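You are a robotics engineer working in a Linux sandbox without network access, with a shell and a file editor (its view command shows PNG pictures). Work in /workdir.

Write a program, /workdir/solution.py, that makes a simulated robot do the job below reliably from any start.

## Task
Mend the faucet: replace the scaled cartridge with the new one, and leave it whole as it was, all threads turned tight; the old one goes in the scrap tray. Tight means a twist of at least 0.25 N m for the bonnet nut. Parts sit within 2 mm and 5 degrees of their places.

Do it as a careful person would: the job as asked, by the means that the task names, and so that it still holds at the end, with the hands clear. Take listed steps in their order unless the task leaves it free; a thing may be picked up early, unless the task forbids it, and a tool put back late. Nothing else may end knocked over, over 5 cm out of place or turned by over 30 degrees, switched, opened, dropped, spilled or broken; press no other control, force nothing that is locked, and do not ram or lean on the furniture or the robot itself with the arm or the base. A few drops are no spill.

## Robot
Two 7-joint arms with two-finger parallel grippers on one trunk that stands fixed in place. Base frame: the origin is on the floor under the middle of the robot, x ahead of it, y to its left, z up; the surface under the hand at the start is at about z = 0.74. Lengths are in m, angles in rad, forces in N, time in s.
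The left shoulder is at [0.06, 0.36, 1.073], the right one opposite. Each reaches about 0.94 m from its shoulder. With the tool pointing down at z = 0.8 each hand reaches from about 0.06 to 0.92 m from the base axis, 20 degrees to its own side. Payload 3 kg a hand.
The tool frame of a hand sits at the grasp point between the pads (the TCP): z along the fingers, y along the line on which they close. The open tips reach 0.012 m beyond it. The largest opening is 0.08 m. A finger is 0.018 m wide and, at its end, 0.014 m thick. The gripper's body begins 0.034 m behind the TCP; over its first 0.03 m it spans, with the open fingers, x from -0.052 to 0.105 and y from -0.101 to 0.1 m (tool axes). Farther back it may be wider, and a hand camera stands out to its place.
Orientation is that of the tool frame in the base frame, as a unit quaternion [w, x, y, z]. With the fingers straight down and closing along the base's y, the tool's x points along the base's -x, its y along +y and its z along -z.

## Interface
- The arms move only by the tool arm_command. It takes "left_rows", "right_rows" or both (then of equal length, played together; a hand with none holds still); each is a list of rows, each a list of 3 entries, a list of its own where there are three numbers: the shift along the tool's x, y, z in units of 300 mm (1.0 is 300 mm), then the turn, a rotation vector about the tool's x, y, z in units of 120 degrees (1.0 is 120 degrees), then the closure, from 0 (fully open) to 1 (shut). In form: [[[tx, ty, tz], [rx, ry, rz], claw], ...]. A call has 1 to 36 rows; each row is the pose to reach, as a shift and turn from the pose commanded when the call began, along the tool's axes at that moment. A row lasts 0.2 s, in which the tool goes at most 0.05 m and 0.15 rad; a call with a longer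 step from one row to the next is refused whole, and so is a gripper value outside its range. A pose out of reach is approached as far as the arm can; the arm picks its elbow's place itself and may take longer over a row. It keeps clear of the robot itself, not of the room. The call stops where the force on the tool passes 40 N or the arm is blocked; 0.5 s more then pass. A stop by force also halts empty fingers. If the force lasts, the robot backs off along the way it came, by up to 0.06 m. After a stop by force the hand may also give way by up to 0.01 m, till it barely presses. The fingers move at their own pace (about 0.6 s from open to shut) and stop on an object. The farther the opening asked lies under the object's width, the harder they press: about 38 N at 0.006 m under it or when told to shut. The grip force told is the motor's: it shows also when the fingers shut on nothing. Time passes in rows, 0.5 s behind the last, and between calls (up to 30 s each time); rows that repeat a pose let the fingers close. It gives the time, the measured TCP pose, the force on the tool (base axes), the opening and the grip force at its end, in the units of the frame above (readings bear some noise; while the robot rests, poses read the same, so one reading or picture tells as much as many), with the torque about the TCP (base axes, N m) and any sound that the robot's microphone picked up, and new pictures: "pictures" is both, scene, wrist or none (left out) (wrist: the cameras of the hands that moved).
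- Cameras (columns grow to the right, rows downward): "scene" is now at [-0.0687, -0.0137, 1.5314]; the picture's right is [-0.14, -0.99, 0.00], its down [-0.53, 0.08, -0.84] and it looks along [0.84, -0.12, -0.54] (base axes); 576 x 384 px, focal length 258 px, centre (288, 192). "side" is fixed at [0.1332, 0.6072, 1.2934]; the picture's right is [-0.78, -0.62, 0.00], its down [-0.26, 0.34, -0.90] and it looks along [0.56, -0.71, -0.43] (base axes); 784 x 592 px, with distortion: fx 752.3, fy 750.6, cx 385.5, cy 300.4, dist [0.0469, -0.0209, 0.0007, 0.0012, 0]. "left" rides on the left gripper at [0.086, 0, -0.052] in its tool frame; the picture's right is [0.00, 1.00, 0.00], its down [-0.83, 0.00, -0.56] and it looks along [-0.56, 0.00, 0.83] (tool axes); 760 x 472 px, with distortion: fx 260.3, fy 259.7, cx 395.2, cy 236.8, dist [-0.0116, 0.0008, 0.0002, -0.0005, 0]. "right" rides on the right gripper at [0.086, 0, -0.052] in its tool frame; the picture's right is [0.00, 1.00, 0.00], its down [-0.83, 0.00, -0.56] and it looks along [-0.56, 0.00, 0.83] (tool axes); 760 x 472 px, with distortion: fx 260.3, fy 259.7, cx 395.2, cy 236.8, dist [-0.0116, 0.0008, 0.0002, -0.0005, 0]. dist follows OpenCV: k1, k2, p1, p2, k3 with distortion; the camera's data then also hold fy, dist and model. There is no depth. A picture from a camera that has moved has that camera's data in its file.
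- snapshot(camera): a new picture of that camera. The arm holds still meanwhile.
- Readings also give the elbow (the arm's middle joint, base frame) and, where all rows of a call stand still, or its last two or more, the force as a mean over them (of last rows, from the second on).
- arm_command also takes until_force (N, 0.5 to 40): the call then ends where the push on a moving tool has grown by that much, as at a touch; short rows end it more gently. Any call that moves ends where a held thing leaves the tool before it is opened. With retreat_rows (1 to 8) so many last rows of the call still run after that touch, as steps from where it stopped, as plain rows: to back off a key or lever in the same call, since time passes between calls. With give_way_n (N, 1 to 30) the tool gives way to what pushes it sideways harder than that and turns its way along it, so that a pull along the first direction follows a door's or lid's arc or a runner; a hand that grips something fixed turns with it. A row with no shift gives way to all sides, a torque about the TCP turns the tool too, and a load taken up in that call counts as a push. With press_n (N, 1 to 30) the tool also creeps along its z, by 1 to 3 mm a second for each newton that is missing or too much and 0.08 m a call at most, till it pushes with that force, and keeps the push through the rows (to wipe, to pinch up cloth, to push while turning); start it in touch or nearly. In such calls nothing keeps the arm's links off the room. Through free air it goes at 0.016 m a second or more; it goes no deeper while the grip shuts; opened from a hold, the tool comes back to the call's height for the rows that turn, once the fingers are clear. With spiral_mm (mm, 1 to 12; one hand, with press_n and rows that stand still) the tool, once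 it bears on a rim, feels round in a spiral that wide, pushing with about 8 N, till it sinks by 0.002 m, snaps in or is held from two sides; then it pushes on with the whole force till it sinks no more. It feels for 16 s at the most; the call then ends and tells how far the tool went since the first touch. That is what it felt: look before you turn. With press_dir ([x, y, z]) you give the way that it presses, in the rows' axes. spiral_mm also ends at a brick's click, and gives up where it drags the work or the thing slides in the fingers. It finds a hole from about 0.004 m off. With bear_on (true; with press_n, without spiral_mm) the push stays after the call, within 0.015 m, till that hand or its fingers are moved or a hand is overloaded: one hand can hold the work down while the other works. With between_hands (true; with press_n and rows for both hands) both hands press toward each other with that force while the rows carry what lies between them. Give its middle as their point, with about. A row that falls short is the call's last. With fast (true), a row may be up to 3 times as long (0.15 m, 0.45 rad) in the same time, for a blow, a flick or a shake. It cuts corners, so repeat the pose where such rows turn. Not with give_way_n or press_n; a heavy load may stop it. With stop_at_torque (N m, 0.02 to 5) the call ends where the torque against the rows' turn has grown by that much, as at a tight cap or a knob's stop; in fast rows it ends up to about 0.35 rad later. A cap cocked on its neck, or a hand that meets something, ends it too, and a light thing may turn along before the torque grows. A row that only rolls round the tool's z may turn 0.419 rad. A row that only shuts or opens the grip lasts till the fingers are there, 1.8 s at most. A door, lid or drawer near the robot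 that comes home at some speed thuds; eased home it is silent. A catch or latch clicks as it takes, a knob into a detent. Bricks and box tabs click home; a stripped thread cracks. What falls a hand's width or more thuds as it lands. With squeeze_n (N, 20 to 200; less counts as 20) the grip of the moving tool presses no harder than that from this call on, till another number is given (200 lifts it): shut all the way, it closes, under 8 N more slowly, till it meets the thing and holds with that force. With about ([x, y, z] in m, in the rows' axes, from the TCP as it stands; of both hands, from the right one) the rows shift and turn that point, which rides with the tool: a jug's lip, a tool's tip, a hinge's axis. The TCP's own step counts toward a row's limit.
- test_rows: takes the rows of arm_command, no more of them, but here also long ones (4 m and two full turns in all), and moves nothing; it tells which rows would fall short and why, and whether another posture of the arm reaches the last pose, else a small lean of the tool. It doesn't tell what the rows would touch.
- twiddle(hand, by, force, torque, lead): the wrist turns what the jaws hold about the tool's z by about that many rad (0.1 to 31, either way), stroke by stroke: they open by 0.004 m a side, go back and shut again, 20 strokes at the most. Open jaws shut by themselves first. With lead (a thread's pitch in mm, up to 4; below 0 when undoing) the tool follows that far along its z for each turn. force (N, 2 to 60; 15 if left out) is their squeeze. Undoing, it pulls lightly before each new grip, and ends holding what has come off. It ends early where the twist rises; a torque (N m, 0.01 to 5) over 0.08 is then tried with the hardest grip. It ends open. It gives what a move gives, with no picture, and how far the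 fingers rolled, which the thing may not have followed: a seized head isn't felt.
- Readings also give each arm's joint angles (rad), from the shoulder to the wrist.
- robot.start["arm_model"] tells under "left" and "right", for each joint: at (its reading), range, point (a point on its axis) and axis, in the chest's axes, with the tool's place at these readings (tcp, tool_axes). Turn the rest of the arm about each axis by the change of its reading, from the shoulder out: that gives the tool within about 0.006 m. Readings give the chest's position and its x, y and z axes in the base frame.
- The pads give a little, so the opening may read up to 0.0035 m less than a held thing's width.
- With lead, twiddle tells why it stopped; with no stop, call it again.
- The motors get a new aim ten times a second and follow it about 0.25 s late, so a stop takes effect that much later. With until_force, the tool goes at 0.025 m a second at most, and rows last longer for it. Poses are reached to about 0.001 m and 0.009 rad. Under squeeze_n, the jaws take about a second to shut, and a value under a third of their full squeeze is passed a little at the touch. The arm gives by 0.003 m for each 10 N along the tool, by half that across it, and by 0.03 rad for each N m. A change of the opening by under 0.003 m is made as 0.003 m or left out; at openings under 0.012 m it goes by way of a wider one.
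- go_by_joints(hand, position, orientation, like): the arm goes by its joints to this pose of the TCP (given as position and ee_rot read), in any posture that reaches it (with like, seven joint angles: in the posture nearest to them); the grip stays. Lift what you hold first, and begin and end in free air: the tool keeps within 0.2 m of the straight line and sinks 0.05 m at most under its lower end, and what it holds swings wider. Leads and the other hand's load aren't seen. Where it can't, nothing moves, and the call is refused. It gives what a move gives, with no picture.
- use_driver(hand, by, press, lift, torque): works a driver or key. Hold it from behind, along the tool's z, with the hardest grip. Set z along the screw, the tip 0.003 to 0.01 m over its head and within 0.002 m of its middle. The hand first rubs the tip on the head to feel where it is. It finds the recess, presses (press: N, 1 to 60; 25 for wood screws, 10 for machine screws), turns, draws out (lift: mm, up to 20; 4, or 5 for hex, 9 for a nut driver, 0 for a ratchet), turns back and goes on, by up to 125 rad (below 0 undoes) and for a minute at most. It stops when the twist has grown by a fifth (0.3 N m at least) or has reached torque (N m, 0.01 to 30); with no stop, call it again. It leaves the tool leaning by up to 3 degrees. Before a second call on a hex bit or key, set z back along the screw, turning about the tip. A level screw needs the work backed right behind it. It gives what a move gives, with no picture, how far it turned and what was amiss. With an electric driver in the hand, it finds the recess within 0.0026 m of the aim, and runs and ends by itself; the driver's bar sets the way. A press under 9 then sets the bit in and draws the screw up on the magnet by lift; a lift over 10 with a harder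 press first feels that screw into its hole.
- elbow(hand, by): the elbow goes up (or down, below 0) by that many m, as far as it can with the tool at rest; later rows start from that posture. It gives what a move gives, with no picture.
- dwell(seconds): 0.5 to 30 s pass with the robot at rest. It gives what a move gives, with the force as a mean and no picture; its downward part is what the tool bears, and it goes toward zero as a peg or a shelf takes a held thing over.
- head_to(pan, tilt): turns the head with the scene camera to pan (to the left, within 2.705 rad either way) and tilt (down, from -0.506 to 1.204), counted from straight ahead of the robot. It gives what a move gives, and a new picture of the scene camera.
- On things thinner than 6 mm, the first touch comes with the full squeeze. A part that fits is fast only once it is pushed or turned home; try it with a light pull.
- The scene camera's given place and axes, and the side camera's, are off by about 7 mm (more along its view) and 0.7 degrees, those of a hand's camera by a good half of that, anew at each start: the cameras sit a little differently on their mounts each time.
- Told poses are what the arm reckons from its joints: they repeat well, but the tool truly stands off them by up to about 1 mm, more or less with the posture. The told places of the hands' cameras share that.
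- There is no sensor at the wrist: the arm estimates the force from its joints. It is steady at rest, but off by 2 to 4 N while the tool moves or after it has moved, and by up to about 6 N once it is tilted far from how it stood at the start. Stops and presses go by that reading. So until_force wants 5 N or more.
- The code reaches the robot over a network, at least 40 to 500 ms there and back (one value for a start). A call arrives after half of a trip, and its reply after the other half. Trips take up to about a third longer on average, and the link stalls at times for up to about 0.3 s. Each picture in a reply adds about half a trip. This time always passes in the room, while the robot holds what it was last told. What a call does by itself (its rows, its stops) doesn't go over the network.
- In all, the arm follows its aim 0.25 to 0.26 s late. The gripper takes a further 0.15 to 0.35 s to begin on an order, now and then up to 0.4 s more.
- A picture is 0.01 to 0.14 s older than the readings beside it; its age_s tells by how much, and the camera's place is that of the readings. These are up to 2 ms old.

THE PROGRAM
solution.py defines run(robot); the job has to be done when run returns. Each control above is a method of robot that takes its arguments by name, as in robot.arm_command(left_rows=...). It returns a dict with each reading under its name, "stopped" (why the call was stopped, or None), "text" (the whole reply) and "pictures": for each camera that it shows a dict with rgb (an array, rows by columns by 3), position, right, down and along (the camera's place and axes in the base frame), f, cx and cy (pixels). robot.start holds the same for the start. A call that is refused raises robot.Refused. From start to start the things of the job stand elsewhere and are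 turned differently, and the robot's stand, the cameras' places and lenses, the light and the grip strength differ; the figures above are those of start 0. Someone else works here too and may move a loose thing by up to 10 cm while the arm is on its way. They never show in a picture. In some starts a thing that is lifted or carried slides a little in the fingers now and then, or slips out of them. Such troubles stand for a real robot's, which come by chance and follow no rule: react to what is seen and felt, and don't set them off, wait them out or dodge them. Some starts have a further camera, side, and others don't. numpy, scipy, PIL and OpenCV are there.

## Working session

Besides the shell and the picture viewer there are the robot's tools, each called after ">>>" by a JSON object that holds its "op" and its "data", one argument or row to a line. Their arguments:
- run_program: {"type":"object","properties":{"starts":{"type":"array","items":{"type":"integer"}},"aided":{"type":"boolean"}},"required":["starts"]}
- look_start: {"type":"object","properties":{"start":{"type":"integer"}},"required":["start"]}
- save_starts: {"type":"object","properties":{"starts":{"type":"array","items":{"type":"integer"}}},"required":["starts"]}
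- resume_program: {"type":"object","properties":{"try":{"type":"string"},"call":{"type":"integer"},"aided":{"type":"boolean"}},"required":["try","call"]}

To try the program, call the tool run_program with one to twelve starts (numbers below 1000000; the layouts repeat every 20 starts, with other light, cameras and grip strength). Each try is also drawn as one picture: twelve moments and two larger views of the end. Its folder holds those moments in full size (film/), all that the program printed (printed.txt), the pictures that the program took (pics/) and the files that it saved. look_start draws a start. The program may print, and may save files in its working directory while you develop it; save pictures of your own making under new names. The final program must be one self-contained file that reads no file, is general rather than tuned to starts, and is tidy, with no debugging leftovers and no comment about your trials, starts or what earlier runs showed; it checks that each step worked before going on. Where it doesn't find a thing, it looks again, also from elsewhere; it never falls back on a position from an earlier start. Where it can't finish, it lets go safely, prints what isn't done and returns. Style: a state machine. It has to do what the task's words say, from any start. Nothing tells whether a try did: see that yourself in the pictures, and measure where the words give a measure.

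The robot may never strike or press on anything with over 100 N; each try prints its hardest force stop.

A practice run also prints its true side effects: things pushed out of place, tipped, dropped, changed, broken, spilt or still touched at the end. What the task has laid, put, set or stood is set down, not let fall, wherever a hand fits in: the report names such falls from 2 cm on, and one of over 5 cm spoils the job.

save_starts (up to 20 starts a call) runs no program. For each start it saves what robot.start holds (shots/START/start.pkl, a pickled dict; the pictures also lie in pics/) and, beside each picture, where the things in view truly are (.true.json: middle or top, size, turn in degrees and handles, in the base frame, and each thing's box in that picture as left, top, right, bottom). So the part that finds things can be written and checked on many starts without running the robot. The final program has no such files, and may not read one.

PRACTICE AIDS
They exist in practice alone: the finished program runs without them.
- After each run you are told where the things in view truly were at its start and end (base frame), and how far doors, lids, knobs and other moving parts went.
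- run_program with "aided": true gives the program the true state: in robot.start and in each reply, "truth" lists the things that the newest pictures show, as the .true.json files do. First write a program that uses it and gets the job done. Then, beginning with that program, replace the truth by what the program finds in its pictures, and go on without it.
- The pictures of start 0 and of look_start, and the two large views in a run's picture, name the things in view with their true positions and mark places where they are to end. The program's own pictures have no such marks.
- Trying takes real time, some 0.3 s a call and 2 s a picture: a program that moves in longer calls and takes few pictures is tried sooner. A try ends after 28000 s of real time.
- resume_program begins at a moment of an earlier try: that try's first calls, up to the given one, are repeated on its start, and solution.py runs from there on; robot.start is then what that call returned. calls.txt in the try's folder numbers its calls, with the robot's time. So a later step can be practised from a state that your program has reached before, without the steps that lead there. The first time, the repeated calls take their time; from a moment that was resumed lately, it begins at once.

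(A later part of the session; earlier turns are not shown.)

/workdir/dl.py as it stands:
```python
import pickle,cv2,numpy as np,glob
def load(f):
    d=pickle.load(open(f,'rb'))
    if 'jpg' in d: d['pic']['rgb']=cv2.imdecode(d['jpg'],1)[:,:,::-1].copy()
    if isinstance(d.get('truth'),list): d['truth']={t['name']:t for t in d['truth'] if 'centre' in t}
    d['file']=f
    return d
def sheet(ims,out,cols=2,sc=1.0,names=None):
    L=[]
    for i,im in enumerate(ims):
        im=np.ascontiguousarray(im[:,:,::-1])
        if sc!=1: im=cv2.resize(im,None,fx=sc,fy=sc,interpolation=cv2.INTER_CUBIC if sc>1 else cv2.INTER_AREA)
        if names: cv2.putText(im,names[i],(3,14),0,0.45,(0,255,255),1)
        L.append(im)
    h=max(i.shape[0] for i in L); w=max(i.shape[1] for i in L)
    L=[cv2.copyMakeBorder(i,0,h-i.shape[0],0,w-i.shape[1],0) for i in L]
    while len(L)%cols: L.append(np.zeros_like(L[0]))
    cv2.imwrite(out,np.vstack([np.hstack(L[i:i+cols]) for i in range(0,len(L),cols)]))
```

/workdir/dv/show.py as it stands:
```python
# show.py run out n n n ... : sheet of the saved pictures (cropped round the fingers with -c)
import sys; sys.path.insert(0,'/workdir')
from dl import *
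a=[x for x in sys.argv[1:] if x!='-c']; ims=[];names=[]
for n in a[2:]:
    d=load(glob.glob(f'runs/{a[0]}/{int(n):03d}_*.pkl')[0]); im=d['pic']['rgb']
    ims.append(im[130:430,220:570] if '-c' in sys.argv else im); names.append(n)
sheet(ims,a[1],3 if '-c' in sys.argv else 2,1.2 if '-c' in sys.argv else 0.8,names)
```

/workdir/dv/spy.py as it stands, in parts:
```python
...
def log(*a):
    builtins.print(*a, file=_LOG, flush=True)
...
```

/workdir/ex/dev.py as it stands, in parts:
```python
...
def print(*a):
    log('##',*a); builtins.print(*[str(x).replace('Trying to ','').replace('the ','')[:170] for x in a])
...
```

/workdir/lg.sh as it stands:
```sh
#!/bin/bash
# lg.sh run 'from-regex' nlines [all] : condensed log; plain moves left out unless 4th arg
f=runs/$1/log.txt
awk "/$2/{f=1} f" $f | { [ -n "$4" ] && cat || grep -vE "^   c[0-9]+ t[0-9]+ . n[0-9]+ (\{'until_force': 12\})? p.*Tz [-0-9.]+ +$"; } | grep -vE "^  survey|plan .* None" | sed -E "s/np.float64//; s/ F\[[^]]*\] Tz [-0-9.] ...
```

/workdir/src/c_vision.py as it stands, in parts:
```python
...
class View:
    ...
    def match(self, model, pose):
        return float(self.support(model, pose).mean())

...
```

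```bash
cd /workdir && ./lg.sh 046_start100 'PULL_DOME' 60; echo ......; ./lg.sh 046_start100 'SEAT_NEW' 70
```

```text
== PULL_DOME t 79.0
  plan right dome ('[632.0 -98.5 859.9] yaw 30 tilt 0', (0.079)) 0.2s
#15  faucet True m 0.71 [633.2 -99.5 738.7] yaw 90 tilt 0 ERR [1.2 0.0 -1.3] yaw 0.1 tilt 0.0 true 0
  plan right dome ('[633.2 -99.5 859.2] yaw 30 tilt 0', (0.079)) 0.2s
#16  faucet True m 0.71 [632.5 -100.0 739.5] yaw 90 tilt 0 ERR [0.5 -0.5 -0.5] yaw 0.1 tilt 0.0 true 0
   c49 t96 r n13  p[0.6325, -0.1003, 0.872] j567 [-0.265, 0.747, 0.068] w 0.055 pop 
#17  held dome m 0.76 [-0.7 0.0 28.5] lean 1.1 shift [-0.3 0.0 0.2] rot 1 ERR [0.7 -0.4 -0.5] yaw -179.4 tilt 1.1 true 0
## EMULATED DROP dome [0.5502, -0.1423, 0.9267]
   c52 t104 r n14  p[0.5502, -0.1423, 0.9267] j567 [-0.113, 0.726, -0.023] w 0.0  EMULATED: the held thing left the tool
## Trying to pull the dome off: the right hand lost its hold
== RECOVER t 105.0
   c58 t117 r n0 {'seconds': 6} p[0.5505, -0.1421, 0.9772] j567 [-0.052, 0.845, -0.066] w 0.0796  
== PULL_DOME t 117.2
#18  faucet True m 0.67 [635.7 -98.9 739.5] yaw 90 tilt 0 ERR [3.7 0.6 -0.5] yaw 0.2 tilt 0.0 true 0
  candidates dome ['[633.4 -98.9 826.7] yaw 89 tilt 16', '[1007.7 -624.9 755.9] yaw -9 tilt 31', '[868.4 -535.7 783.2] yaw -15 tilt 148', '[922.4 533.
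#19  faucet True m 0.61 [632.4 -99.3 739.5] yaw 90 tilt 0 ERR [0.4 0.2 -0.5] yaw 0.0 tilt 0.0 true 0
  candidates dome ['[1004.0 -34.0 786.2] yaw -0 tilt 150', '[859.6 548.9 784.8] yaw 90 tilt 140', '[917.7 498.1 771.0] yaw -53 tilt 90', '[382.9 538.6
#21  refine dome r 0.13 [847.7 537.2 786.5] yaw 91 tilt 142 ERR mid [568.1 -21.0 3.0] tilt 142 true 90
  refine dome r 0.15 [827.1 515.0 772.1] yaw 87 tilt 59 ERR mid [548.5 -14.2 14.2] tilt 59 true 90
  refine dome r 0.13 [855.6 568.0 790.7] yaw 86 tilt 125 ERR mid [575.3 5.7 11.6] tilt 125 true 90
  refine dome r 0.15 [891.2 584.8 767.2] yaw -178 tilt 89 ERR mid [591.6 38.8 -0.5] tilt 89 true 90
  refine dome r 0.61 [898.1 574.0 783.7] yaw -90 tilt 88 ERR mid [618.0 8.3 16.5] tilt 88 true 90
  refine dome r 0.28 [868.9 527.1 753.5] yaw 165 tilt 31 ERR mid [579.3 -16.1 2.5] tilt 31 true 90
  refine dome r 0.35 [862.1 533.0 791.9] yaw 4 tilt 125 ERR mid [566.1 -14.5 12.5] tilt 125 true 90
  examine dome None None 6.0s
#22  faucet True m 0.66 [634.9 -99.1 739.5] yaw 90 tilt 0 ERR [2.9 0.4 -0.5] yaw -0.3 tilt 0.0 true 0
  candidates dome ['[636.2 -91.0 834.3] yaw 87 tilt 33', '[785.3 211.4 784.4] yaw 4 tilt 122'] 2.5s
#23  refine dome r 0.15 [798.8 197.5 790.3] yaw 4 tilt 124 ERR mid [502.5 -350.1 11.4] tilt 124 true 90
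  examine dome None None 3.5s
#24  faucet True m 0.59 [631.8 -94.8 739.5] yaw 90 tilt 0 
  candidates dome ['[814.9 533.3 765.6] yaw 90 tilt 54', '[785.2 211.3 780.6] yaw 10 tilt 113'] 4.2s
#26  refine dome r 0.15 [828.5 514.4 770.9] yaw 90 tilt 58 ERR mid [548.5 -14.8 13.2] tilt 58 true 90
  refine dome r 0.19 [794.5 547.3 775.5] yaw 91 tilt 110 ERR mid [514.9 -17.3 0.9] tilt 110 true 90
  refine dome r 0.14 [811.7 514.0 764.6] yaw 98 tilt 65 ERR mid [528.7 -14.3 4.9] tilt 65 true 90
  refine dome r 0.66 [795.3 556.7 766.9] yaw -90 tilt 82 ERR mid [515.2 -8.8 1.6] tilt 82 true 90
  refine dome r 0.34 [858.9 532.3 793.5] yaw -2 tilt 119 ERR mid [561.7 -14.6 15.9] tilt 119 true 90
  examine dome None None 8.6s
#27  refine dome r 0.13 [800.3 207.5 789.6] yaw 3 tilt 117 ERR mid [502.7 -338.0 12.7] tilt 117 true 90
  refine dome r 0.27 [782.3 202.4 762.1] yaw 24 tilt 56 ERR mid [516.9 -336.1 5.0] tilt 56 true 90
  examine dome None None 3.3s
#28  faucet True m 0.72 [636.5 -97.9 739.5] yaw 90 tilt 0 ERR [4.5 1.6 -0.5] yaw -0.3 tilt 0.0 true 0
  candidates dome ['[629.6 -116.8 844.1] yaw 94 tilt 28', '[773.2 190.1 758.3] yaw 92 tilt 38'] 2.1s
#29  refine dome r 0.15 [790.9 197.3 767.1] yaw 91 tilt 40 ERR mid [510.2 -335.9 14.1] tilt 40 true 90
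  examine dome None None 3.9s
#30  faucet True m 0.56 [632.4 -102.8 739.5] yaw 91 tilt 0 
  candidates dome ['[630.4 -109.1 850.2] yaw 96 tilt 29', '[384.6 93.2 767.5] yaw -174 tilt 82'] 2.3s
#32  refine dome r 0.22 [399.7 87.1 767.2] yaw -158 tilt 90 ERR mid [100.1 -461.2 -0.6] tilt 90 true 90
  refine dome r 0.15 [384.2 81.8 773.3] yaw 4 tilt 64 ERR mid [121.9 -462.2 13.8] tilt 64 true 90
  refine dome r 0.11 [410.9 58.1 779.7] yaw -1 tilt 122 ERR mid [114.2 -487.5 1.2] tilt 122 true 90
  refine dome r 0.36 [365.4 66.0 767.0] yaw 11 tilt 84 ERR mid [104.6 -475.9 0.9] tilt 84 true 90
  examine dome None None 7.7s
#33  faucet True m 0.70 [633.5 -98.9 739.5] yaw 90 tilt 0 ERR [1.5 0.6 -0.5] yaw 0.2 tilt 0.0 true 0
  candidates dome ['[983.0 -38.0 784.3] yaw -0 tilt 140', '[639.6 -105.6 831.5] yaw 87 tilt 32', '[779.0 220.6 783.1] yaw 5 tilt 119'] 8.4s
#34  faucet True m 0.63 [633.2 -97.0 739.5] yaw 90 tilt 0 ERR [1.2 2.5 -0.5] yaw 0.2 tilt 0.0 true 0
  candidates dome ['[632.9 -97.5 825.5] yaw 90 tilt 1', '[775.9 236.8 783.5] yaw 5 tilt 117', '[1016.1 -52.1 779.1] yaw 180 tilt 175'] 7.4s
#35  refine dome r 0.06 [749.2 235.9 782.3] yaw 9 tilt 117 ERR mid [452.1 -314.1 5.3] tilt 117 true 90
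  refine dome r 0.27 [769.8 250.0 766.3] yaw 2 tilt 65 ERR mid [507.6 -294.9 6.7] tilt 65 true 90
  examine dome None None 3.5s
## Trying to pull the dome off: the trim dome is not to be found
== RECOVER t 303.8
......
== SEAT_NEW t 982.5
  plan right new cartridge ('[633.8 -239.5 815.3] yaw 15 tilt 0', (0.033)) 0.1s
#96  refine new cartridge r 0.73 [635.8 -239.4 750.2] yaw 104 tilt 0 ERR [1.4 -0.1 -1.8] yaw -0.6 tilt 0.0 true 0
  plan right new cartridge ('[635.8 -239.4 811.7] yaw 14 tilt 0', (0.033)) 0.1s
#97  refine new cartridge r 0.70 [635.4 -239.5 750.7] yaw 106 tilt 0 ERR [1.0 -0.2 -1.3] yaw 0.9 tilt 0.0 true 0
#98  held new cartridge m 0.74 [1.1 0.0 60.7] lean 0.5 shift [0.5 0.0 -0.6] rot 1 ERR [0.9 -0.0 -0.4] yaw -0.4 tilt 0.7 true 0
## EMULATED DROP new cartridge [0.6334, -0.1488, 0.9236]
   c334 t1009 r n11  p[0.6334, -0.1488, 0.9236] j567 [-0.199, 0.812, -0.606] w 0.0  EMULATED: the held thing left the tool
## Trying to put the new cartridge in: the right hand lost its hold
== RECOVER t 1010.5
   c340 t1023 r n0 {'seconds': 6} p[0.6341, -0.1494, 0.9737] j567 [-0.155, 0.916, -0.635] w 0.08  
== SEAT_NEW t 1023.1
#99  faucet True m 0.68 [636.3 -98.3 738.6] yaw 90 tilt 0 ERR [4.3 1.2 -1.4] yaw 0.0 tilt 0.0 true 0
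  candidates new cartridge ['[625.2 -193.5 772.8] yaw 119 tilt 112'] 11.6s
#101  refine new cartridge r 0.25 [616.1 -193.1 780.7] yaw 36 tilt 113 ERR mid [2.8 -0.6 -3.9] tilt 113 true 59
  refine new cartridge r 0.65 [631.8 -192.0 755.3] yaw -30 tilt 59 ERR mid [1.0 -1.9 -0.0] tilt 59 true 59
  refine new cartridge r 0.44 [627.8 -185.2 759.7] yaw 172 tilt 77 ERR mid [2.6 1.4 -4.7] tilt 77 true 59
  refine new cartridge r 0.20 [639.5 -212.0 753.5] yaw -166 tilt 33 ERR mid [-6.6 2.3 8.9] tilt 33 true 59
  refine new cartridge r 0.65 [631.8 -192.0 755.3] yaw -31 tilt 59 ERR mid [1.0 -1.9 -0.0] tilt 59 true 59
  refine new cartridge r 0.48 [631.8 -222.1 769.4] yaw -94 tilt 116 ERR mid [3.1 25.1 -16.9] tilt 116 true 59
  refine new cartridge r 0.22 [638.4 -211.7 748.0] yaw -93 tilt 32 ERR mid [1.0 -8.8 3.5] tilt 32 true 59
  examine new cartridge [631.8 -192.0 755.3] yaw -30 tilt 59 ERR mid [1.0 -1.9 -0.0] tilt 59 true 59 8.5s
  plan right new cartridge ('[628.7 -241.3 784.8] yaw 86 tilt 0', (0.033)) 0.2s
#102  refine new cartridge r 0.69 [631.1 -189.7 753.5] yaw 152 tilt 60 ERR mid [0.6 0.2 -2.1] tilt 60 true 59
  plan right new cartridge ('[628.4 -239.3 782.6] yaw 87 tilt 0', (0.033)) 0.2s
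#103  refine new cartridge r 0.46 [631.2 -189.8 753.5] yaw 152 tilt 60 ERR mid [0.6 0.2 -2.1] tilt 60 true 59
## Trying to put the new cartridge in: the fingers missed the new cartridge
== RECOVER t 1063.3
   c360 t1075 r n0 {'seconds': 6} p[0.6276, -0.2396, 0.8325] j567 [-0.485, 0.632, -0.983] w 0.08  
== SEAT_NEW t 1075.3
  plan right new cartridge ('[628.3 -239.4 782.4] yaw 87 tilt 0', (0.033)) 0.2s
#104  refine new cartridge r 0.68 [631.6 -189.4 753.4] yaw 154 tilt 60 ERR mid [0.5 0.5 -2.4] tilt 60 true 60
  plan right new cartridge ('[627.9 -239.1 782.0] yaw 86 tilt 0', (0.033)) 0.2s
#105  refine new cartridge r 0.45 [631.6 -189.4 753.4] yaw 152 tilt 60 ERR mid [0.5 0.4 -2.5] tilt 60 true 60
## Trying to put the new cartridge in: the fingers missed the new cartridge
== RECOVER t 1085.8
   c373 t1098 r n0 {'seconds': 6} p[0.6274, -0.2391, 0.8317] j567 [-0.476, 0.63, -0.967] w 0.08  
== SEAT_NEW t 1097.8
  plan right new cartridge ('[628.0 -239.3 781.9] yaw 86 tilt 0', (0.033)) 0.2s
#106  refine new cartridge r 0.68 [631.0 -189.5 753.8] yaw 154 tilt 61 ERR mid [1.3 0.2 -2.3] tilt 61 true 60
  plan right new cartridge ('[628.0 -239.5 782.0] yaw 87 tilt 0', (0.033)) 0.2s
#107  refine new cartridge r 0.46 [631.1 -189.3 753.4] yaw 153 tilt 61 ERR mid [1.4 0.4 -2.7] tilt 61 true 60
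## Trying to put the new cartridge in: the fingers missed the new cartridge
== RECOVER t 1108.3
   c386 t1120 r n0 {'seconds': 6} p[0.6271, -0.2397, 0.8318] j567 [-0.501, 0.634, -0.965] w 0.08  
== SEAT_NEW t 1120.3
  plan right new cartridge ('[628.0 -239.3 781.5] yaw 86 tilt 0', (0.033)) 0.2s
#108  refine new cartridge r 0.69 [631.0 -189.4 753.8] yaw 157 tilt 61 ERR mid [1.5 0.2 -1.5] tilt 61 true 60
  plan right new cartridge ('[628.4 -239.7 781.5] yaw 87 tilt 0', (0.033)) 0.2s
#109  refine new cartridge r 0.40 [631.1 -189.1 753.4] yaw 156 tilt 61 ERR mid [1.5 0.5 -2.0] tilt 61 true 60
## Trying to put the new cartridge in: the fingers missed the new cartridge
== RECOVER t 1130.9
   c399 t1143 r n0 {'seconds': 6} p[0.6279, -0.2396, 0.8312] j567 [-0.497, 0.63, -0.979] w 0.08  
== SEAT_NEW t 1142.7
  plan right new cartridge ('[628.2 -239.4 781.1] yaw 87 tilt 0', (0.033)) 0.3s
#110  refine new cartridge r 0.70 [630.5 -189.2 753.7] yaw 157 tilt 61 ERR mid [1.1 0.3 -1.6] tilt 61 true 61
  plan right new cartridge ('[627.9 -239.5 781.5] yaw 87 tilt 0', (0.033)) 0.2s
#111  refine new cartridge r 0.46 [630.5 -189.3 753.6] yaw 156 tilt 61 ERR mid [1.1 0.3 -1.7] tilt 61 true 61
## Trying to put the new cartridge in: the fingers missed the new cartridge
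== RECOVER t 1152.8
   c412 t1165 r n0 {'seconds': 6} p[0.6278, -0.2397, 0.8315] j567 [-0.487, 0.627, -0.983] w 0.0796  
== SEAT_NEW t 1164.8
  plan right new cartridge ('[628.0 -239.6 781.4] yaw 87 tilt 0', (0.033)) 0.2s
#112  refine new cartridge r 0.71 [629.8 -190.0 753.9] yaw 158 tilt 60 ERR mid [1.0 -0.2 -1.0] tilt 60 true 60
  plan right new cartridge ('[626.7 -239.9 782.4] yaw 86 tilt 0', (0.033)) 0.2s
#113  refine new cartridge r 0.46 [629.8 -189.3 753.3] yaw 158 tilt 61 ERR mid [1.0 0.4 -1.8] tilt 61 true 60
## Trying to put the new cartridge in: the fingers missed the new cartridge
== RECOVER t 1175.2
   c425 t1187 r n0 {'seconds': 6} p[0.6258, -0.2394, 0.8314] j567 [-0.485, 0.63, -0.97] w 0.08  
== SEAT_NEW t 1187.1
```

View /workdir/runs/046_start100/film.png

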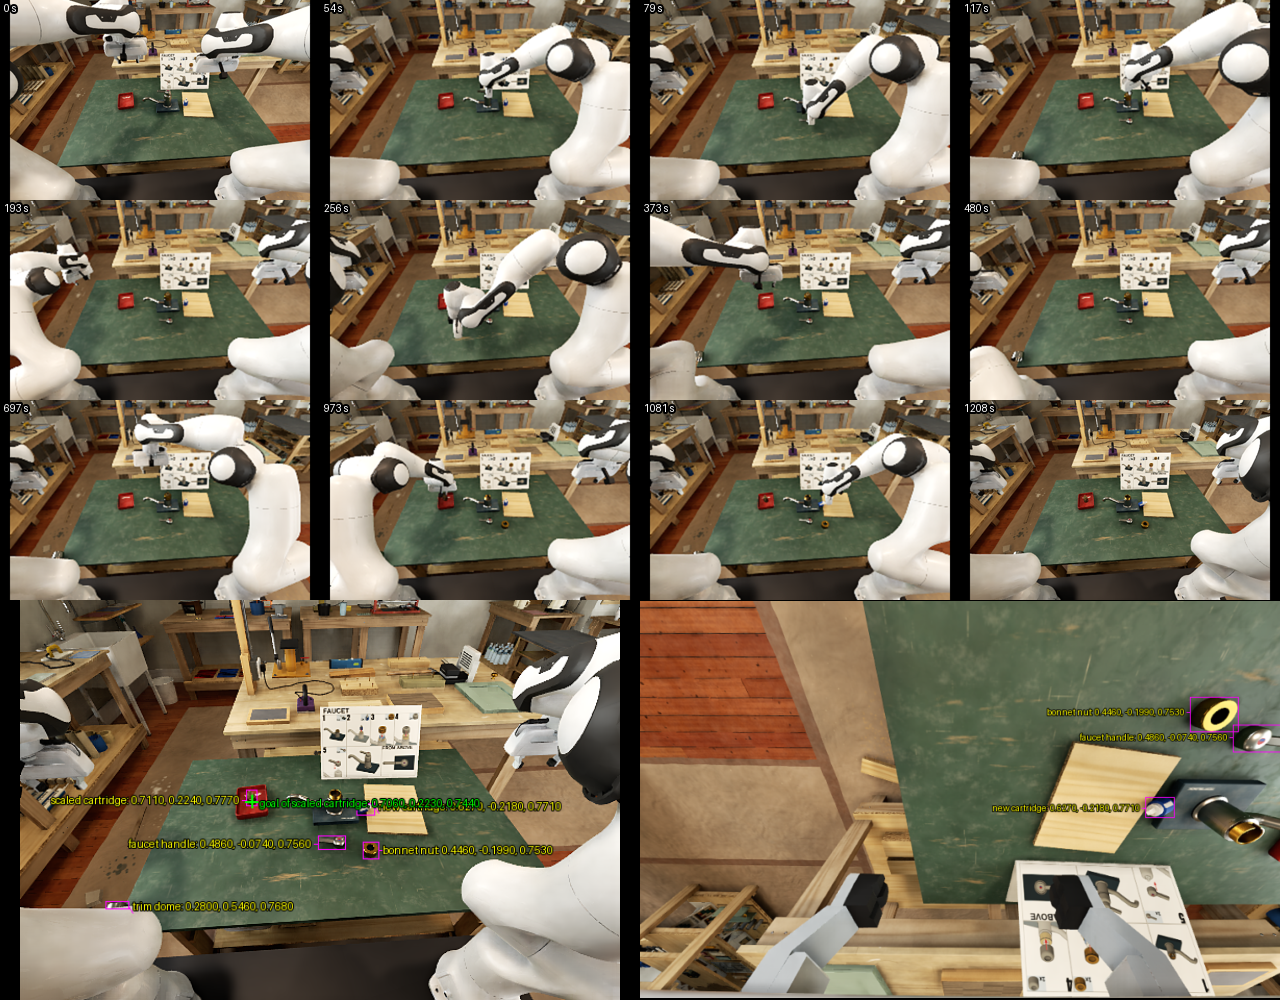

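```bash
cd /workdir && awk '/c341 /{f=1} f' runs/046_start100/log.txt | grep -E "^   c" | sed -n 5,32p | cut -c1-190; python dv/show.py 046_start100 v/a.png -c 102 103 105
```

```text
   c345 pic 100 right 
   c346 t1044 r n10  p[0.633, -0.2278, 0.8762] j567 [-0.314, 0.702, -0.401] w 0.08 F[0.7, 0.9, -0.5] Tz 0.11  
   c347 pic 101 right 
   c348 t1054 r n6  p[0.6279, -0.2411, 0.835] j567 [-0.485, 0.637, -0.981] w 0.08 F[1.0, 1.1, -1.1] Tz 0.09  
   c349 pic 102 right 
   c350 t1057 r n2  p[0.6281, -0.241, 0.8352] j567 [-0.483, 0.637, -0.977] w 0.0328 F[1.1, 1.0, -1.3] Tz 0.1  
   c351 t1058 r n4 {'until_force': 12} p[0.6291, -0.2396, 0.8177] j567 [-0.52, 0.618, -0.958] w 0.0328 F[1.0, 0.5, -1.6] Tz 0.2  
   c352 t1060 r n8 {'until_force': 12} p[0.6289, -0.2395, 0.7825] j567 [-0.565, 0.559, -0.93] w 0.0328 F[1.2, 2.0, -1.3] Tz 0.12  
   c353 pic 103 right 
   c354 t1062 r n1 {'until_force': 12} p[0.6276, -0.2391, 0.7826] j567 [-0.565, 0.557, -0.929] w 0.0328 F[1.5, 1.7, -1.2] Tz 0.07  
   c355 t1063 r n2  p[0.6276, -0.239, 0.7826] j567 [-0.565, 0.557, -0.929] w 0.0234 F[1.3, 1.6, -1.1] Tz 0.1  
   c356 t1065 r n2  p[0.6276, -0.2391, 0.7826] j567 [-0.565, 0.557, -0.929] w 0.0472 F[1.5, 1.6, -1.2] Tz 0.1  
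   c357 t1066 r n3  p[0.6274, -0.2396, 0.8078] j567 [-0.527, 0.593, -0.955] w 0.0472 F[1.6, 0.2, -0.4] Tz -0.04  
   c358 t1067 r n2  p[0.6277, -0.2398, 0.8321] j567 [-0.485, 0.63, -0.983] w 0.0472 F[1.6, 0.5, -1.1] Tz -0.1  
   c359 t1069 r n2  p[0.6276, -0.2397, 0.8325] j567 [-0.485, 0.632, -0.983] w 0.08 F[1.3, 0.8, -0.7] Tz -0.06  
   c360 t1075 r n0 {'seconds': 6} p[0.6276, -0.2396, 0.8325] j567 [-0.485, 0.632, -0.983] w 0.08 F[1.4, 0.7, -0.7] Tz -0.06  
   c361 t1077 r n1  p[0.6284, -0.2391, 0.8323] j567 [-0.489, 0.637, -0.97] w 0.08 F[1.9, 1.4, 0.0] Tz -0.01  
   c362 pic 104 right 
   c363 t1079 r n2  p[0.6286, -0.2391, 0.8324] j567 [-0.489, 0.637, -0.972] w 0.0328 F[2.3, 1.1, 0.0] Tz -0.03  
   c364 t1081 r n4 {'until_force': 12} p[0.6276, -0.2389, 0.8172] j567 [-0.51, 0.611, -0.948] w 0.0328 F[0.9, -0.5, -1.3] Tz 0.06  
   c365 t1083 r n8 {'until_force': 12} p[0.6289, -0.239, 0.7815] j567 [-0.557, 0.557, -0.915] w 0.0328 F[2.1, 1.3, -0.1] Tz 0.06  
   c366 pic 105 right 
   c367 t1084 r n1 {'until_force': 12} p[0.6274, -0.2391, 0.7817] j567 [-0.557, 0.555, -0.915] w 0.0328 F[1.8, 0.9, -0.9] Tz 0.01  
   c368 t1086 r n2  p[0.6275, -0.2391, 0.7817] j567 [-0.557, 0.555, -0.915] w 0.0234 F[1.7, 0.8, -1.0] Tz 0.02  
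   c369 t1087 r n2  p[0.6275, -0.2391, 0.7817] j567 [-0.557, 0.555, -0.915] w 0.0472 F[1.7, 0.9, -0.9] Tz 0.02  
   c370 t1089 r n3  p[0.6274, -0.2393, 0.8066] j567 [-0.518, 0.59, -0.939] w 0.0472 F[1.6, 0.9, -0.7] Tz -0.08  
   c371 t1090 r n2  p[0.6274, -0.2393, 0.8312] j567 [-0.478, 0.628, -0.967] w 0.0472 F[2.0, 0.8, -1.3] Tz -0.06  
   c372 t1091 r n2  p[0.6274, -0.2391, 0.8317] j567 [-0.476, 0.63, -0.967] w 0.08 F[1.2, 0.5, -1.3] Tz -0.14  
```

View /workdir/v/a.png

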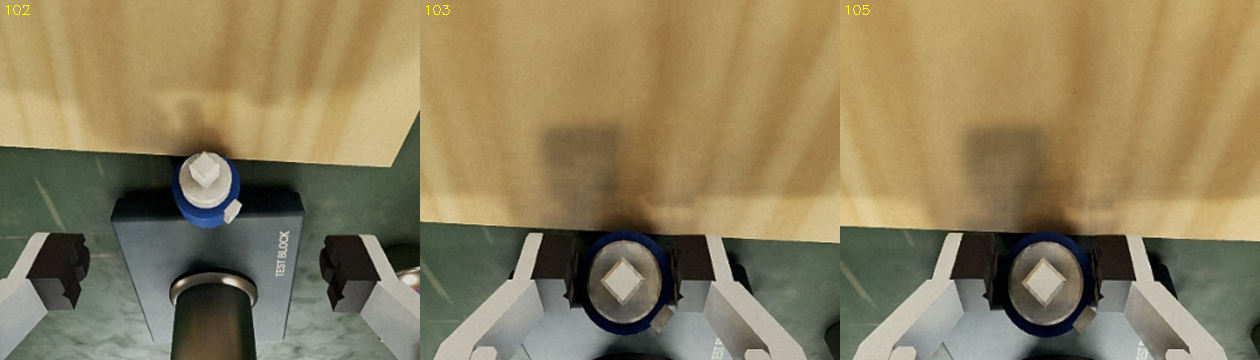

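```bash
cd /workdir && grep -E "candidates dome|examine dome|^##|^==" runs/046_start100/log.txt | sed -E 's/ yaw -?[0-9]+ tilt/ t/g; s/\.[0-9]//g' | cut -c1-150 | sed -n 14,60p; python dv/show.py 046_start100 v/a.png 18 19 24 28 30 33; cat src/c_vision.py | sed -n '/def clutter/,/^    def [a-z]*(/p'
```

```text
## unwind [-269, 123, 16, 246, -015, 196, 062]
## Trying to pull the trim dome off: the trim dome is not to be found
== RECOVER t 733
== PULL_DOME t 744
== UNSCREW_NUT t 780
== SCRAP_OLD t 933
== SEAT_NEW t 982
## EMULATED DROP new cartridge [0334, -0488, 0236]
## Trying to put the new cartridge in: the right hand lost its hold
== RECOVER t 1010
== SEAT_NEW t 1023
## Trying to put the new cartridge in: the fingers missed the new cartridge
== RECOVER t 1063
== SEAT_NEW t 1075
## Trying to put the new cartridge in: the fingers missed the new cartridge
== RECOVER t 1085
== SEAT_NEW t 1097
## Trying to put the new cartridge in: the fingers missed the new cartridge
== RECOVER t 1108
== SEAT_NEW t 1120
## Trying to put the new cartridge in: the fingers missed the new cartridge
== RECOVER t 1130
== SEAT_NEW t 1142
## Trying to put the new cartridge in: the fingers missed the new cartridge
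== RECOVER t 1152
== SEAT_NEW t 1164
## Trying to put the new cartridge in: the fingers missed the new cartridge
== RECOVER t 1175
== SEAT_NEW t 1187
## Trying to put the new cartridge in: the fingers missed the new cartridge
== GIVE_UP t 1197
## Not done: put the new cartridge in; screw the bonnet nut tight; press the trim dome on; press the handle on; check the work.
    def clutter(self, grid):
        """The points of a grid around which there are strong edges that no blocker accounts for."""
        edges = np.uint8(np.linalg.norm(np.dstack(self.slopes()), axis=2) > 0.1 * self.tone[..., 0])
        edges &= 1 - cv2.morphologyEx(self.mask("red"), cv2.MORPH_OPEN, np.ones((3, 3), np.uint8))
        for model, pose in self.blockers:
            points, tangents = model.outline(pose.to_local(self.camera.pose.p))
            dashes = pose.to_world(np.stack([points - 4 * MM * tangents, points + 4 * MM * tangents], 1))
            cv2.polylines(edges, np.int32(self.camera.project(dashes).round()), False, 0, 5)
        seen = self.shows(grid.reshape(-1, 3)).reshape(grid.shape[:2])
        density = cv2.GaussianBlur(sample(np.float32(edges), self.camera.project(grid)) * seen, (0, 0), 6)
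        return grid[(density == cv2.dilate(density, np.ones((13, 13)))) & (density > 0.12)]

    def sweep(self, model, pose, shifts):
```

View /workdir/v/a.png

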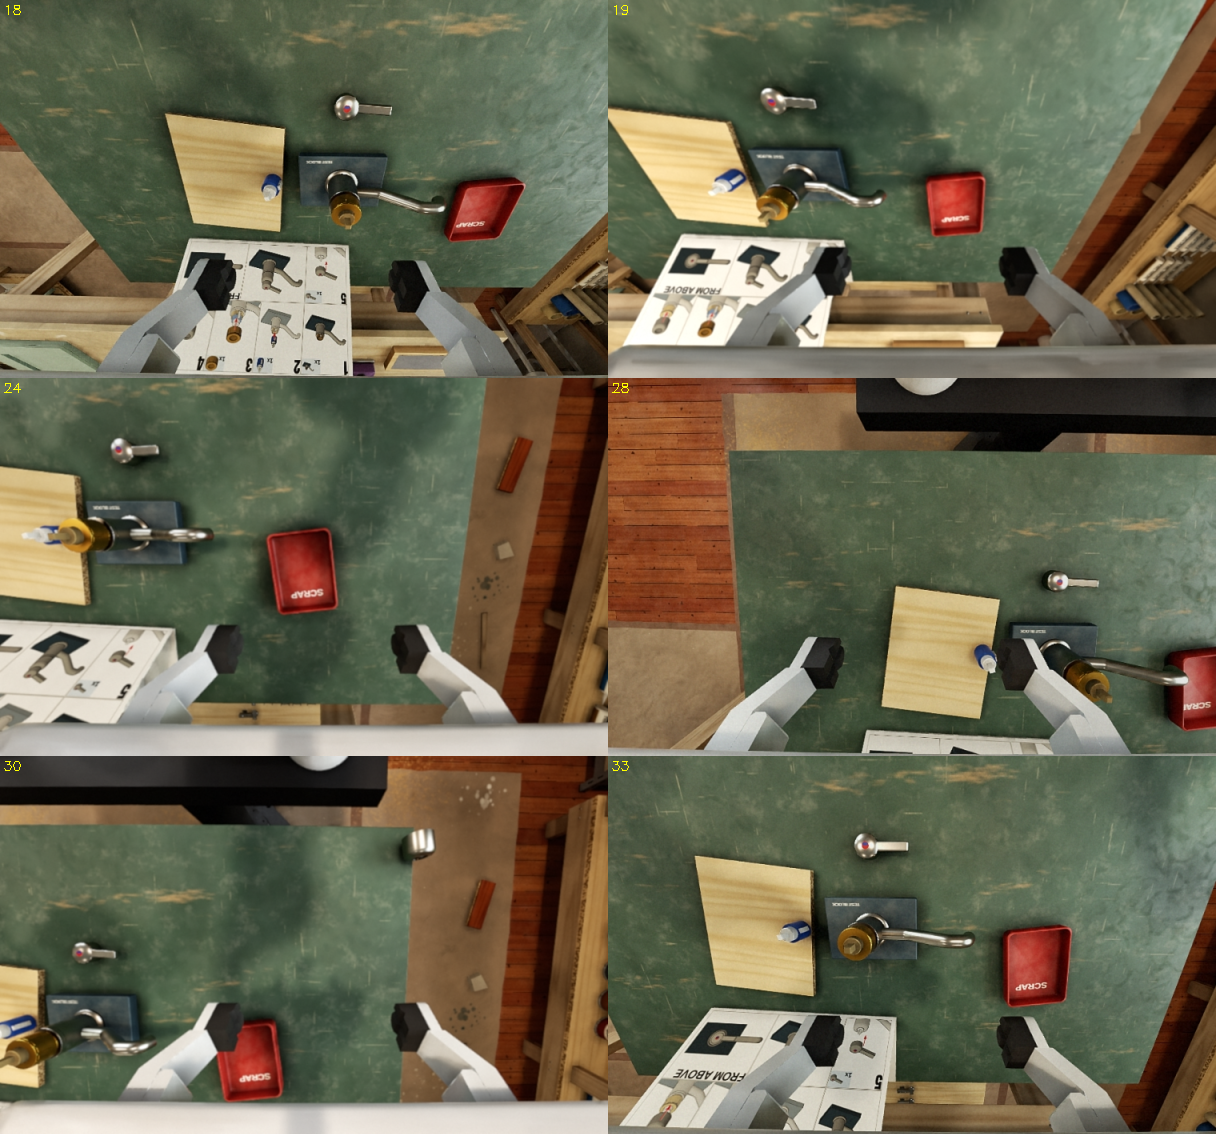

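```bash
cd /workdir && python - <<'E'
import glob,re
for r in sorted(glob.glob('runs/0[2-4]*_start*')):
    try: L=open(r+'/log.txt').read().split('\n')
    except: continue
    st=''
    for i,l in enumerate(L):
        if l.startswith('=='): st=l.split()[1]
        if 'lost its hold' in l:
            prev=[x for x in L[max(0,i-14):i] if re.match(r'   c\d+ t',x)]
            if any('EMULATED' in x for x in prev[-3:]): continue
            ps=[re.search(r' p(\[.*?\])',x).group(1) for x in prev]
            why=[x.split('Tz')[1][6:50].strip() for x in prev[-2:]]
            nxt=[x for x in L[i:i+80] if 'examine' in x and 'None None' not in x][:1]
            print(r[5:],st,ps[-3:-1],[w[-22:] for w in why if w],(re.sub(r'ERR.*?(true \d+).*',r'\1',nxt[0])[10:] if nxt else ''))
E
```

```text
040_start80 SCREW_NUT ['[0.4806, 0.1237, 0.7656]', '[0.4804, 0.1235, 0.7873]'] ['ght hand): the held th'] bonnet nut [474.5 116.3 738.6] yaw 160 tilt 0 true 0
040_start80 SCREW_NUT ['[0.4734, 0.1139, 0.8991]', '[0.5542, 0.0052, 0.9166]'] [' (right hand): the hel'] bonnet nut [521.9 105.8 738.5] yaw 0 tilt 0 true 0
043_start90 UNSCREW_NUT ['[0.6306, -0.0484, 0.8908]', '[0.6304, -0.0484, 0.9182]'] ['ght hand): the held th'] 
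043_start91 PULL_HANDLE ['[0.6825, -0.0483, 0.9208]', '[0.5457, -0.05, 0.9201]'] ['(right hand): the held'] 
043_start91 SEAT_NEW ['[0.6224, -0.1855, 0.8129]', '[0.6229, -0.1852, 0.838]'] ['ght hand): the held th'] new cartridge [628.6 -169.9 750.0] yaw -99 tilt 47 true 48
043_start91 SEAT_NEW ['[0.6303, -0.15, 0.841]', '[0.4723, -0.15, 0.8401]'] ['ght hand): the held th'] new cartridge [505.5 -162.4 755.7] yaw -90 tilt 91 true 90
043_start91 PRESS_HANDLE ['[0.384, -0.0981, 0.788]', '[0.3838, -0.0976, 0.818]'] ['ght hand): the held th'] 
043_start93 PRESS_HANDLE ['[0.481, -0.1002, 0.7538]', '[0.4811, -0.1006, 0.7795]'] ['ght hand): the held th'] 
043_start94 PULL_HANDLE ['[0.6314, -0.049, 0.919]', '[0.5221, -0.0482, 0.92]'] [' (right hand): the hel', 'thud'] 
043_start97 SCRAP_OLD ['[0.6322, -0.0488, 0.8976]', '[0.632, -0.0485, 0.9215]'] ['ft hand): the held thi'] new cartridge [591.3 -328.6 750.8] yaw -138 tilt 0 true 0
043_start97 SEAT_NEW ['[0.6048, -0.1288, 0.8594]', '[0.4388, -0.243, 0.8599]'] ['ight hand): the held t'] new cartridge [414.4 -262.7 759.2] yaw -22 tilt 91 true 90
043_start97 SEAT_NEW ['[0.2632, -0.1416, 0.8193]', '[0.4228, -0.3974, 0.8207]'] ['ight hand): the held t'] new cartridge [515.3 -399.6 757.0] yaw 177 tilt 92 true 90
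043_start98 SEAT_NEW ['[0.567, 0.1173, 0.8013]', '[0.5667, 0.1176, 0.8254]'] ['ht hand): the held thi'] 
```

```bash
cd /workdir && python - <<'E'
import glob,re
import numpy as np
for r in sorted(glob.glob('runs/0[2-4]*_start*')):
    try: L=open(r+'/log.txt').read().split('\n')
    except: continue
    st=''; calls=[]
    for i,l in enumerate(L):
        if l.startswith('=='): st=l.split()[1]
        m=re.match(r'   c\d+ t(\d+) . n(\d+) .*?p(\[.*?\]).* w (\S+)',l)
        if m:
            calls.append((int(m.group(1)),np.array(eval(m.group(3))),float(m.group(4)),l))
            if 'the hel' in l and 'EMULATED' not in l:
                # go back to the grip
                j=len(calls)-2
                while j>0 and abs(calls[j-1][2]-calls[len(calls)-2][2])<0.004: j-=1
                P=np.array([c[1] for c in calls[j:]]); way=np.linalg.norm(np.diff(P,axis=0),axis=1).sum()
                print(r[5:],st,'at',P[-1].round(3),'rise',round(P[-1,2]-P[0,2],3),'side',round(np.linalg.norm(P[-1,:2]-P[0,:2]),3),'way',round(way,3),'dt',calls[-1][0]-calls[j][0],re.search(r'n\d+',l).group(0),re.search(r'row (\d+)',l).group(1))
E
```

```text
022_start0 UNSCREW_NUT at [ 0.623 -0.097  0.872] rise 0.007 side 0.009 way 0.012 dt 2 n8 8
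023_start0 PRESS_DOME at [ 0.632 -0.1    0.892] rise 0.031 side 0.001 way 0.031 dt 5 n12 4
027_start0 UNSCREW_NUT at [ 0.403 -0.18   0.919] rise 0.053 side 0.243 way 0.309 dt 15 n12 12
027_start16 PULL_DOME at [0.633 0.051 0.909] rise 0.047 side 0.001 way 0.047 dt 6 n13 8
027_start16 SCRAP_OLD at [0.633 0.05  0.938] rise 0.052 side 0.001 way 0.052 dt 5 n15 9
027_start18 PULL_DOME at [ 0.431 -0.141  0.92 ] rise 0.059 side 0.254 way 0.327 dt 10 n8 8
030_start18 UNSCREW_NUT at [ 0.492 -0.     0.92 ] rise 0.054 side 0.215 way 0.283 dt 16 n27 1
030_start18 SCRAP_OLD at [0.699 0.098 0.939] rise 0.052 side 0.198 way 0.28 dt 9 n10 6
033_start41  at [0.44  0.058 0.92 ] rise 0.152 side 0.137 way 0.305 dt 6 n3 3
033_start46  at [ 0.682 -0.048  0.919] rise 0.029 side 0.0 way 0.029 dt 5 n4 4
037_start61 PULL_HANDLE at [ 0.542 -0.102  0.92 ] rise 0.03 side 0.14 way 0.17 dt 6 n5 5
037_start62 PULL_HANDLE at [ 0.583 -0.05   0.778] rise -0.111 side 0.149 way 0.322 dt 11 n6 6
037_start64 SEAT_NEW at [0.581 0.16  0.9  ] rise 0.098 side 0.001 way 0.098 dt 4 n3 3
037_start65 SCRAP_OLD at [0.593 0.135 0.967] rise 0.08 side 0.232 way 0.311 dt 9 n8 8
037_start65 PRESS_DOME at [ 0.48  -0.091  0.889] rise 0.121 side 0.001 way 0.121 dt 3 n4 4
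037_start68 PRESS_HANDLE at [ 0.532 -0.049  0.863] rise 0.11 side 0.001 way 0.11 dt 4 n4 3
038_start73 SCRAP_OLD at [0.513 0.06  0.966] rise 0.08 side 0.199 way 0.278 dt 10 n8 7
038_start77 PRESS_HANDLE at [ 0.481 -0.052  0.895] rise 0.14 side 0.0 way 0.14 dt 4 n4 4
040_start80 SCREW_NUT at [0.48  0.124 0.787] rise 0.022 side 0.0 way 0.022 dt 1 n6 6
040_start80 SCREW_NUT at [0.554 0.005 0.917] rise 0.151 side 0.136 way 0.271 dt 6 n8 5
043_start90 UNSCREW_NUT at [ 0.63  -0.048  0.918] rise 0.052 side 0.001 way 0.053 dt 12 n8 6
043_start91 PULL_HANDLE at [ 0.546 -0.05   0.92 ] rise 0.03 side 0.137 way 0.168 dt 9 n5 5
043_start91 SEAT_NEW at [ 0.623 -0.185  0.838] rise 0.025 side 0.001 way 0.025 dt 3 n6 6
043_start91 SEAT_NEW at [ 0.472 -0.15   0.84 ] rise 0.07 side 0.158 way 0.229 dt 8 n11 11
043_start91 PRESS_HANDLE at [ 0.384 -0.098  0.818] rise 0.055 side 0.001 way 0.056 dt 5 n1 1
043_start93 PRESS_HANDLE at [ 0.481 -0.101  0.78 ] rise 0.026 side 0.0 way 0.026 dt 2 n6 6
043_start94 PULL_HANDLE at [ 0.522 -0.048  0.92 ] rise 0.032 side 0.109 way 0.14 dt 8 n5 4
043_start97 SCRAP_OLD at [ 0.632 -0.048  0.922] rise 0.036 side 0.0 way 0.036 dt 5 n14 5
043_start97 SEAT_NEW at [ 0.439 -0.243  0.86 ] rise 0.066 side 0.201 way 0.267 dt 7 n10 10
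043_start97 SEAT_NEW at [ 0.423 -0.397  0.821] rise 0.061 side 0.302 way 0.361 dt 7 n14 13
043_start98 SEAT_NEW at [0.567 0.118 0.825] rise 0.024 side 0.0 way 0.024 dt 1 n6 6
```

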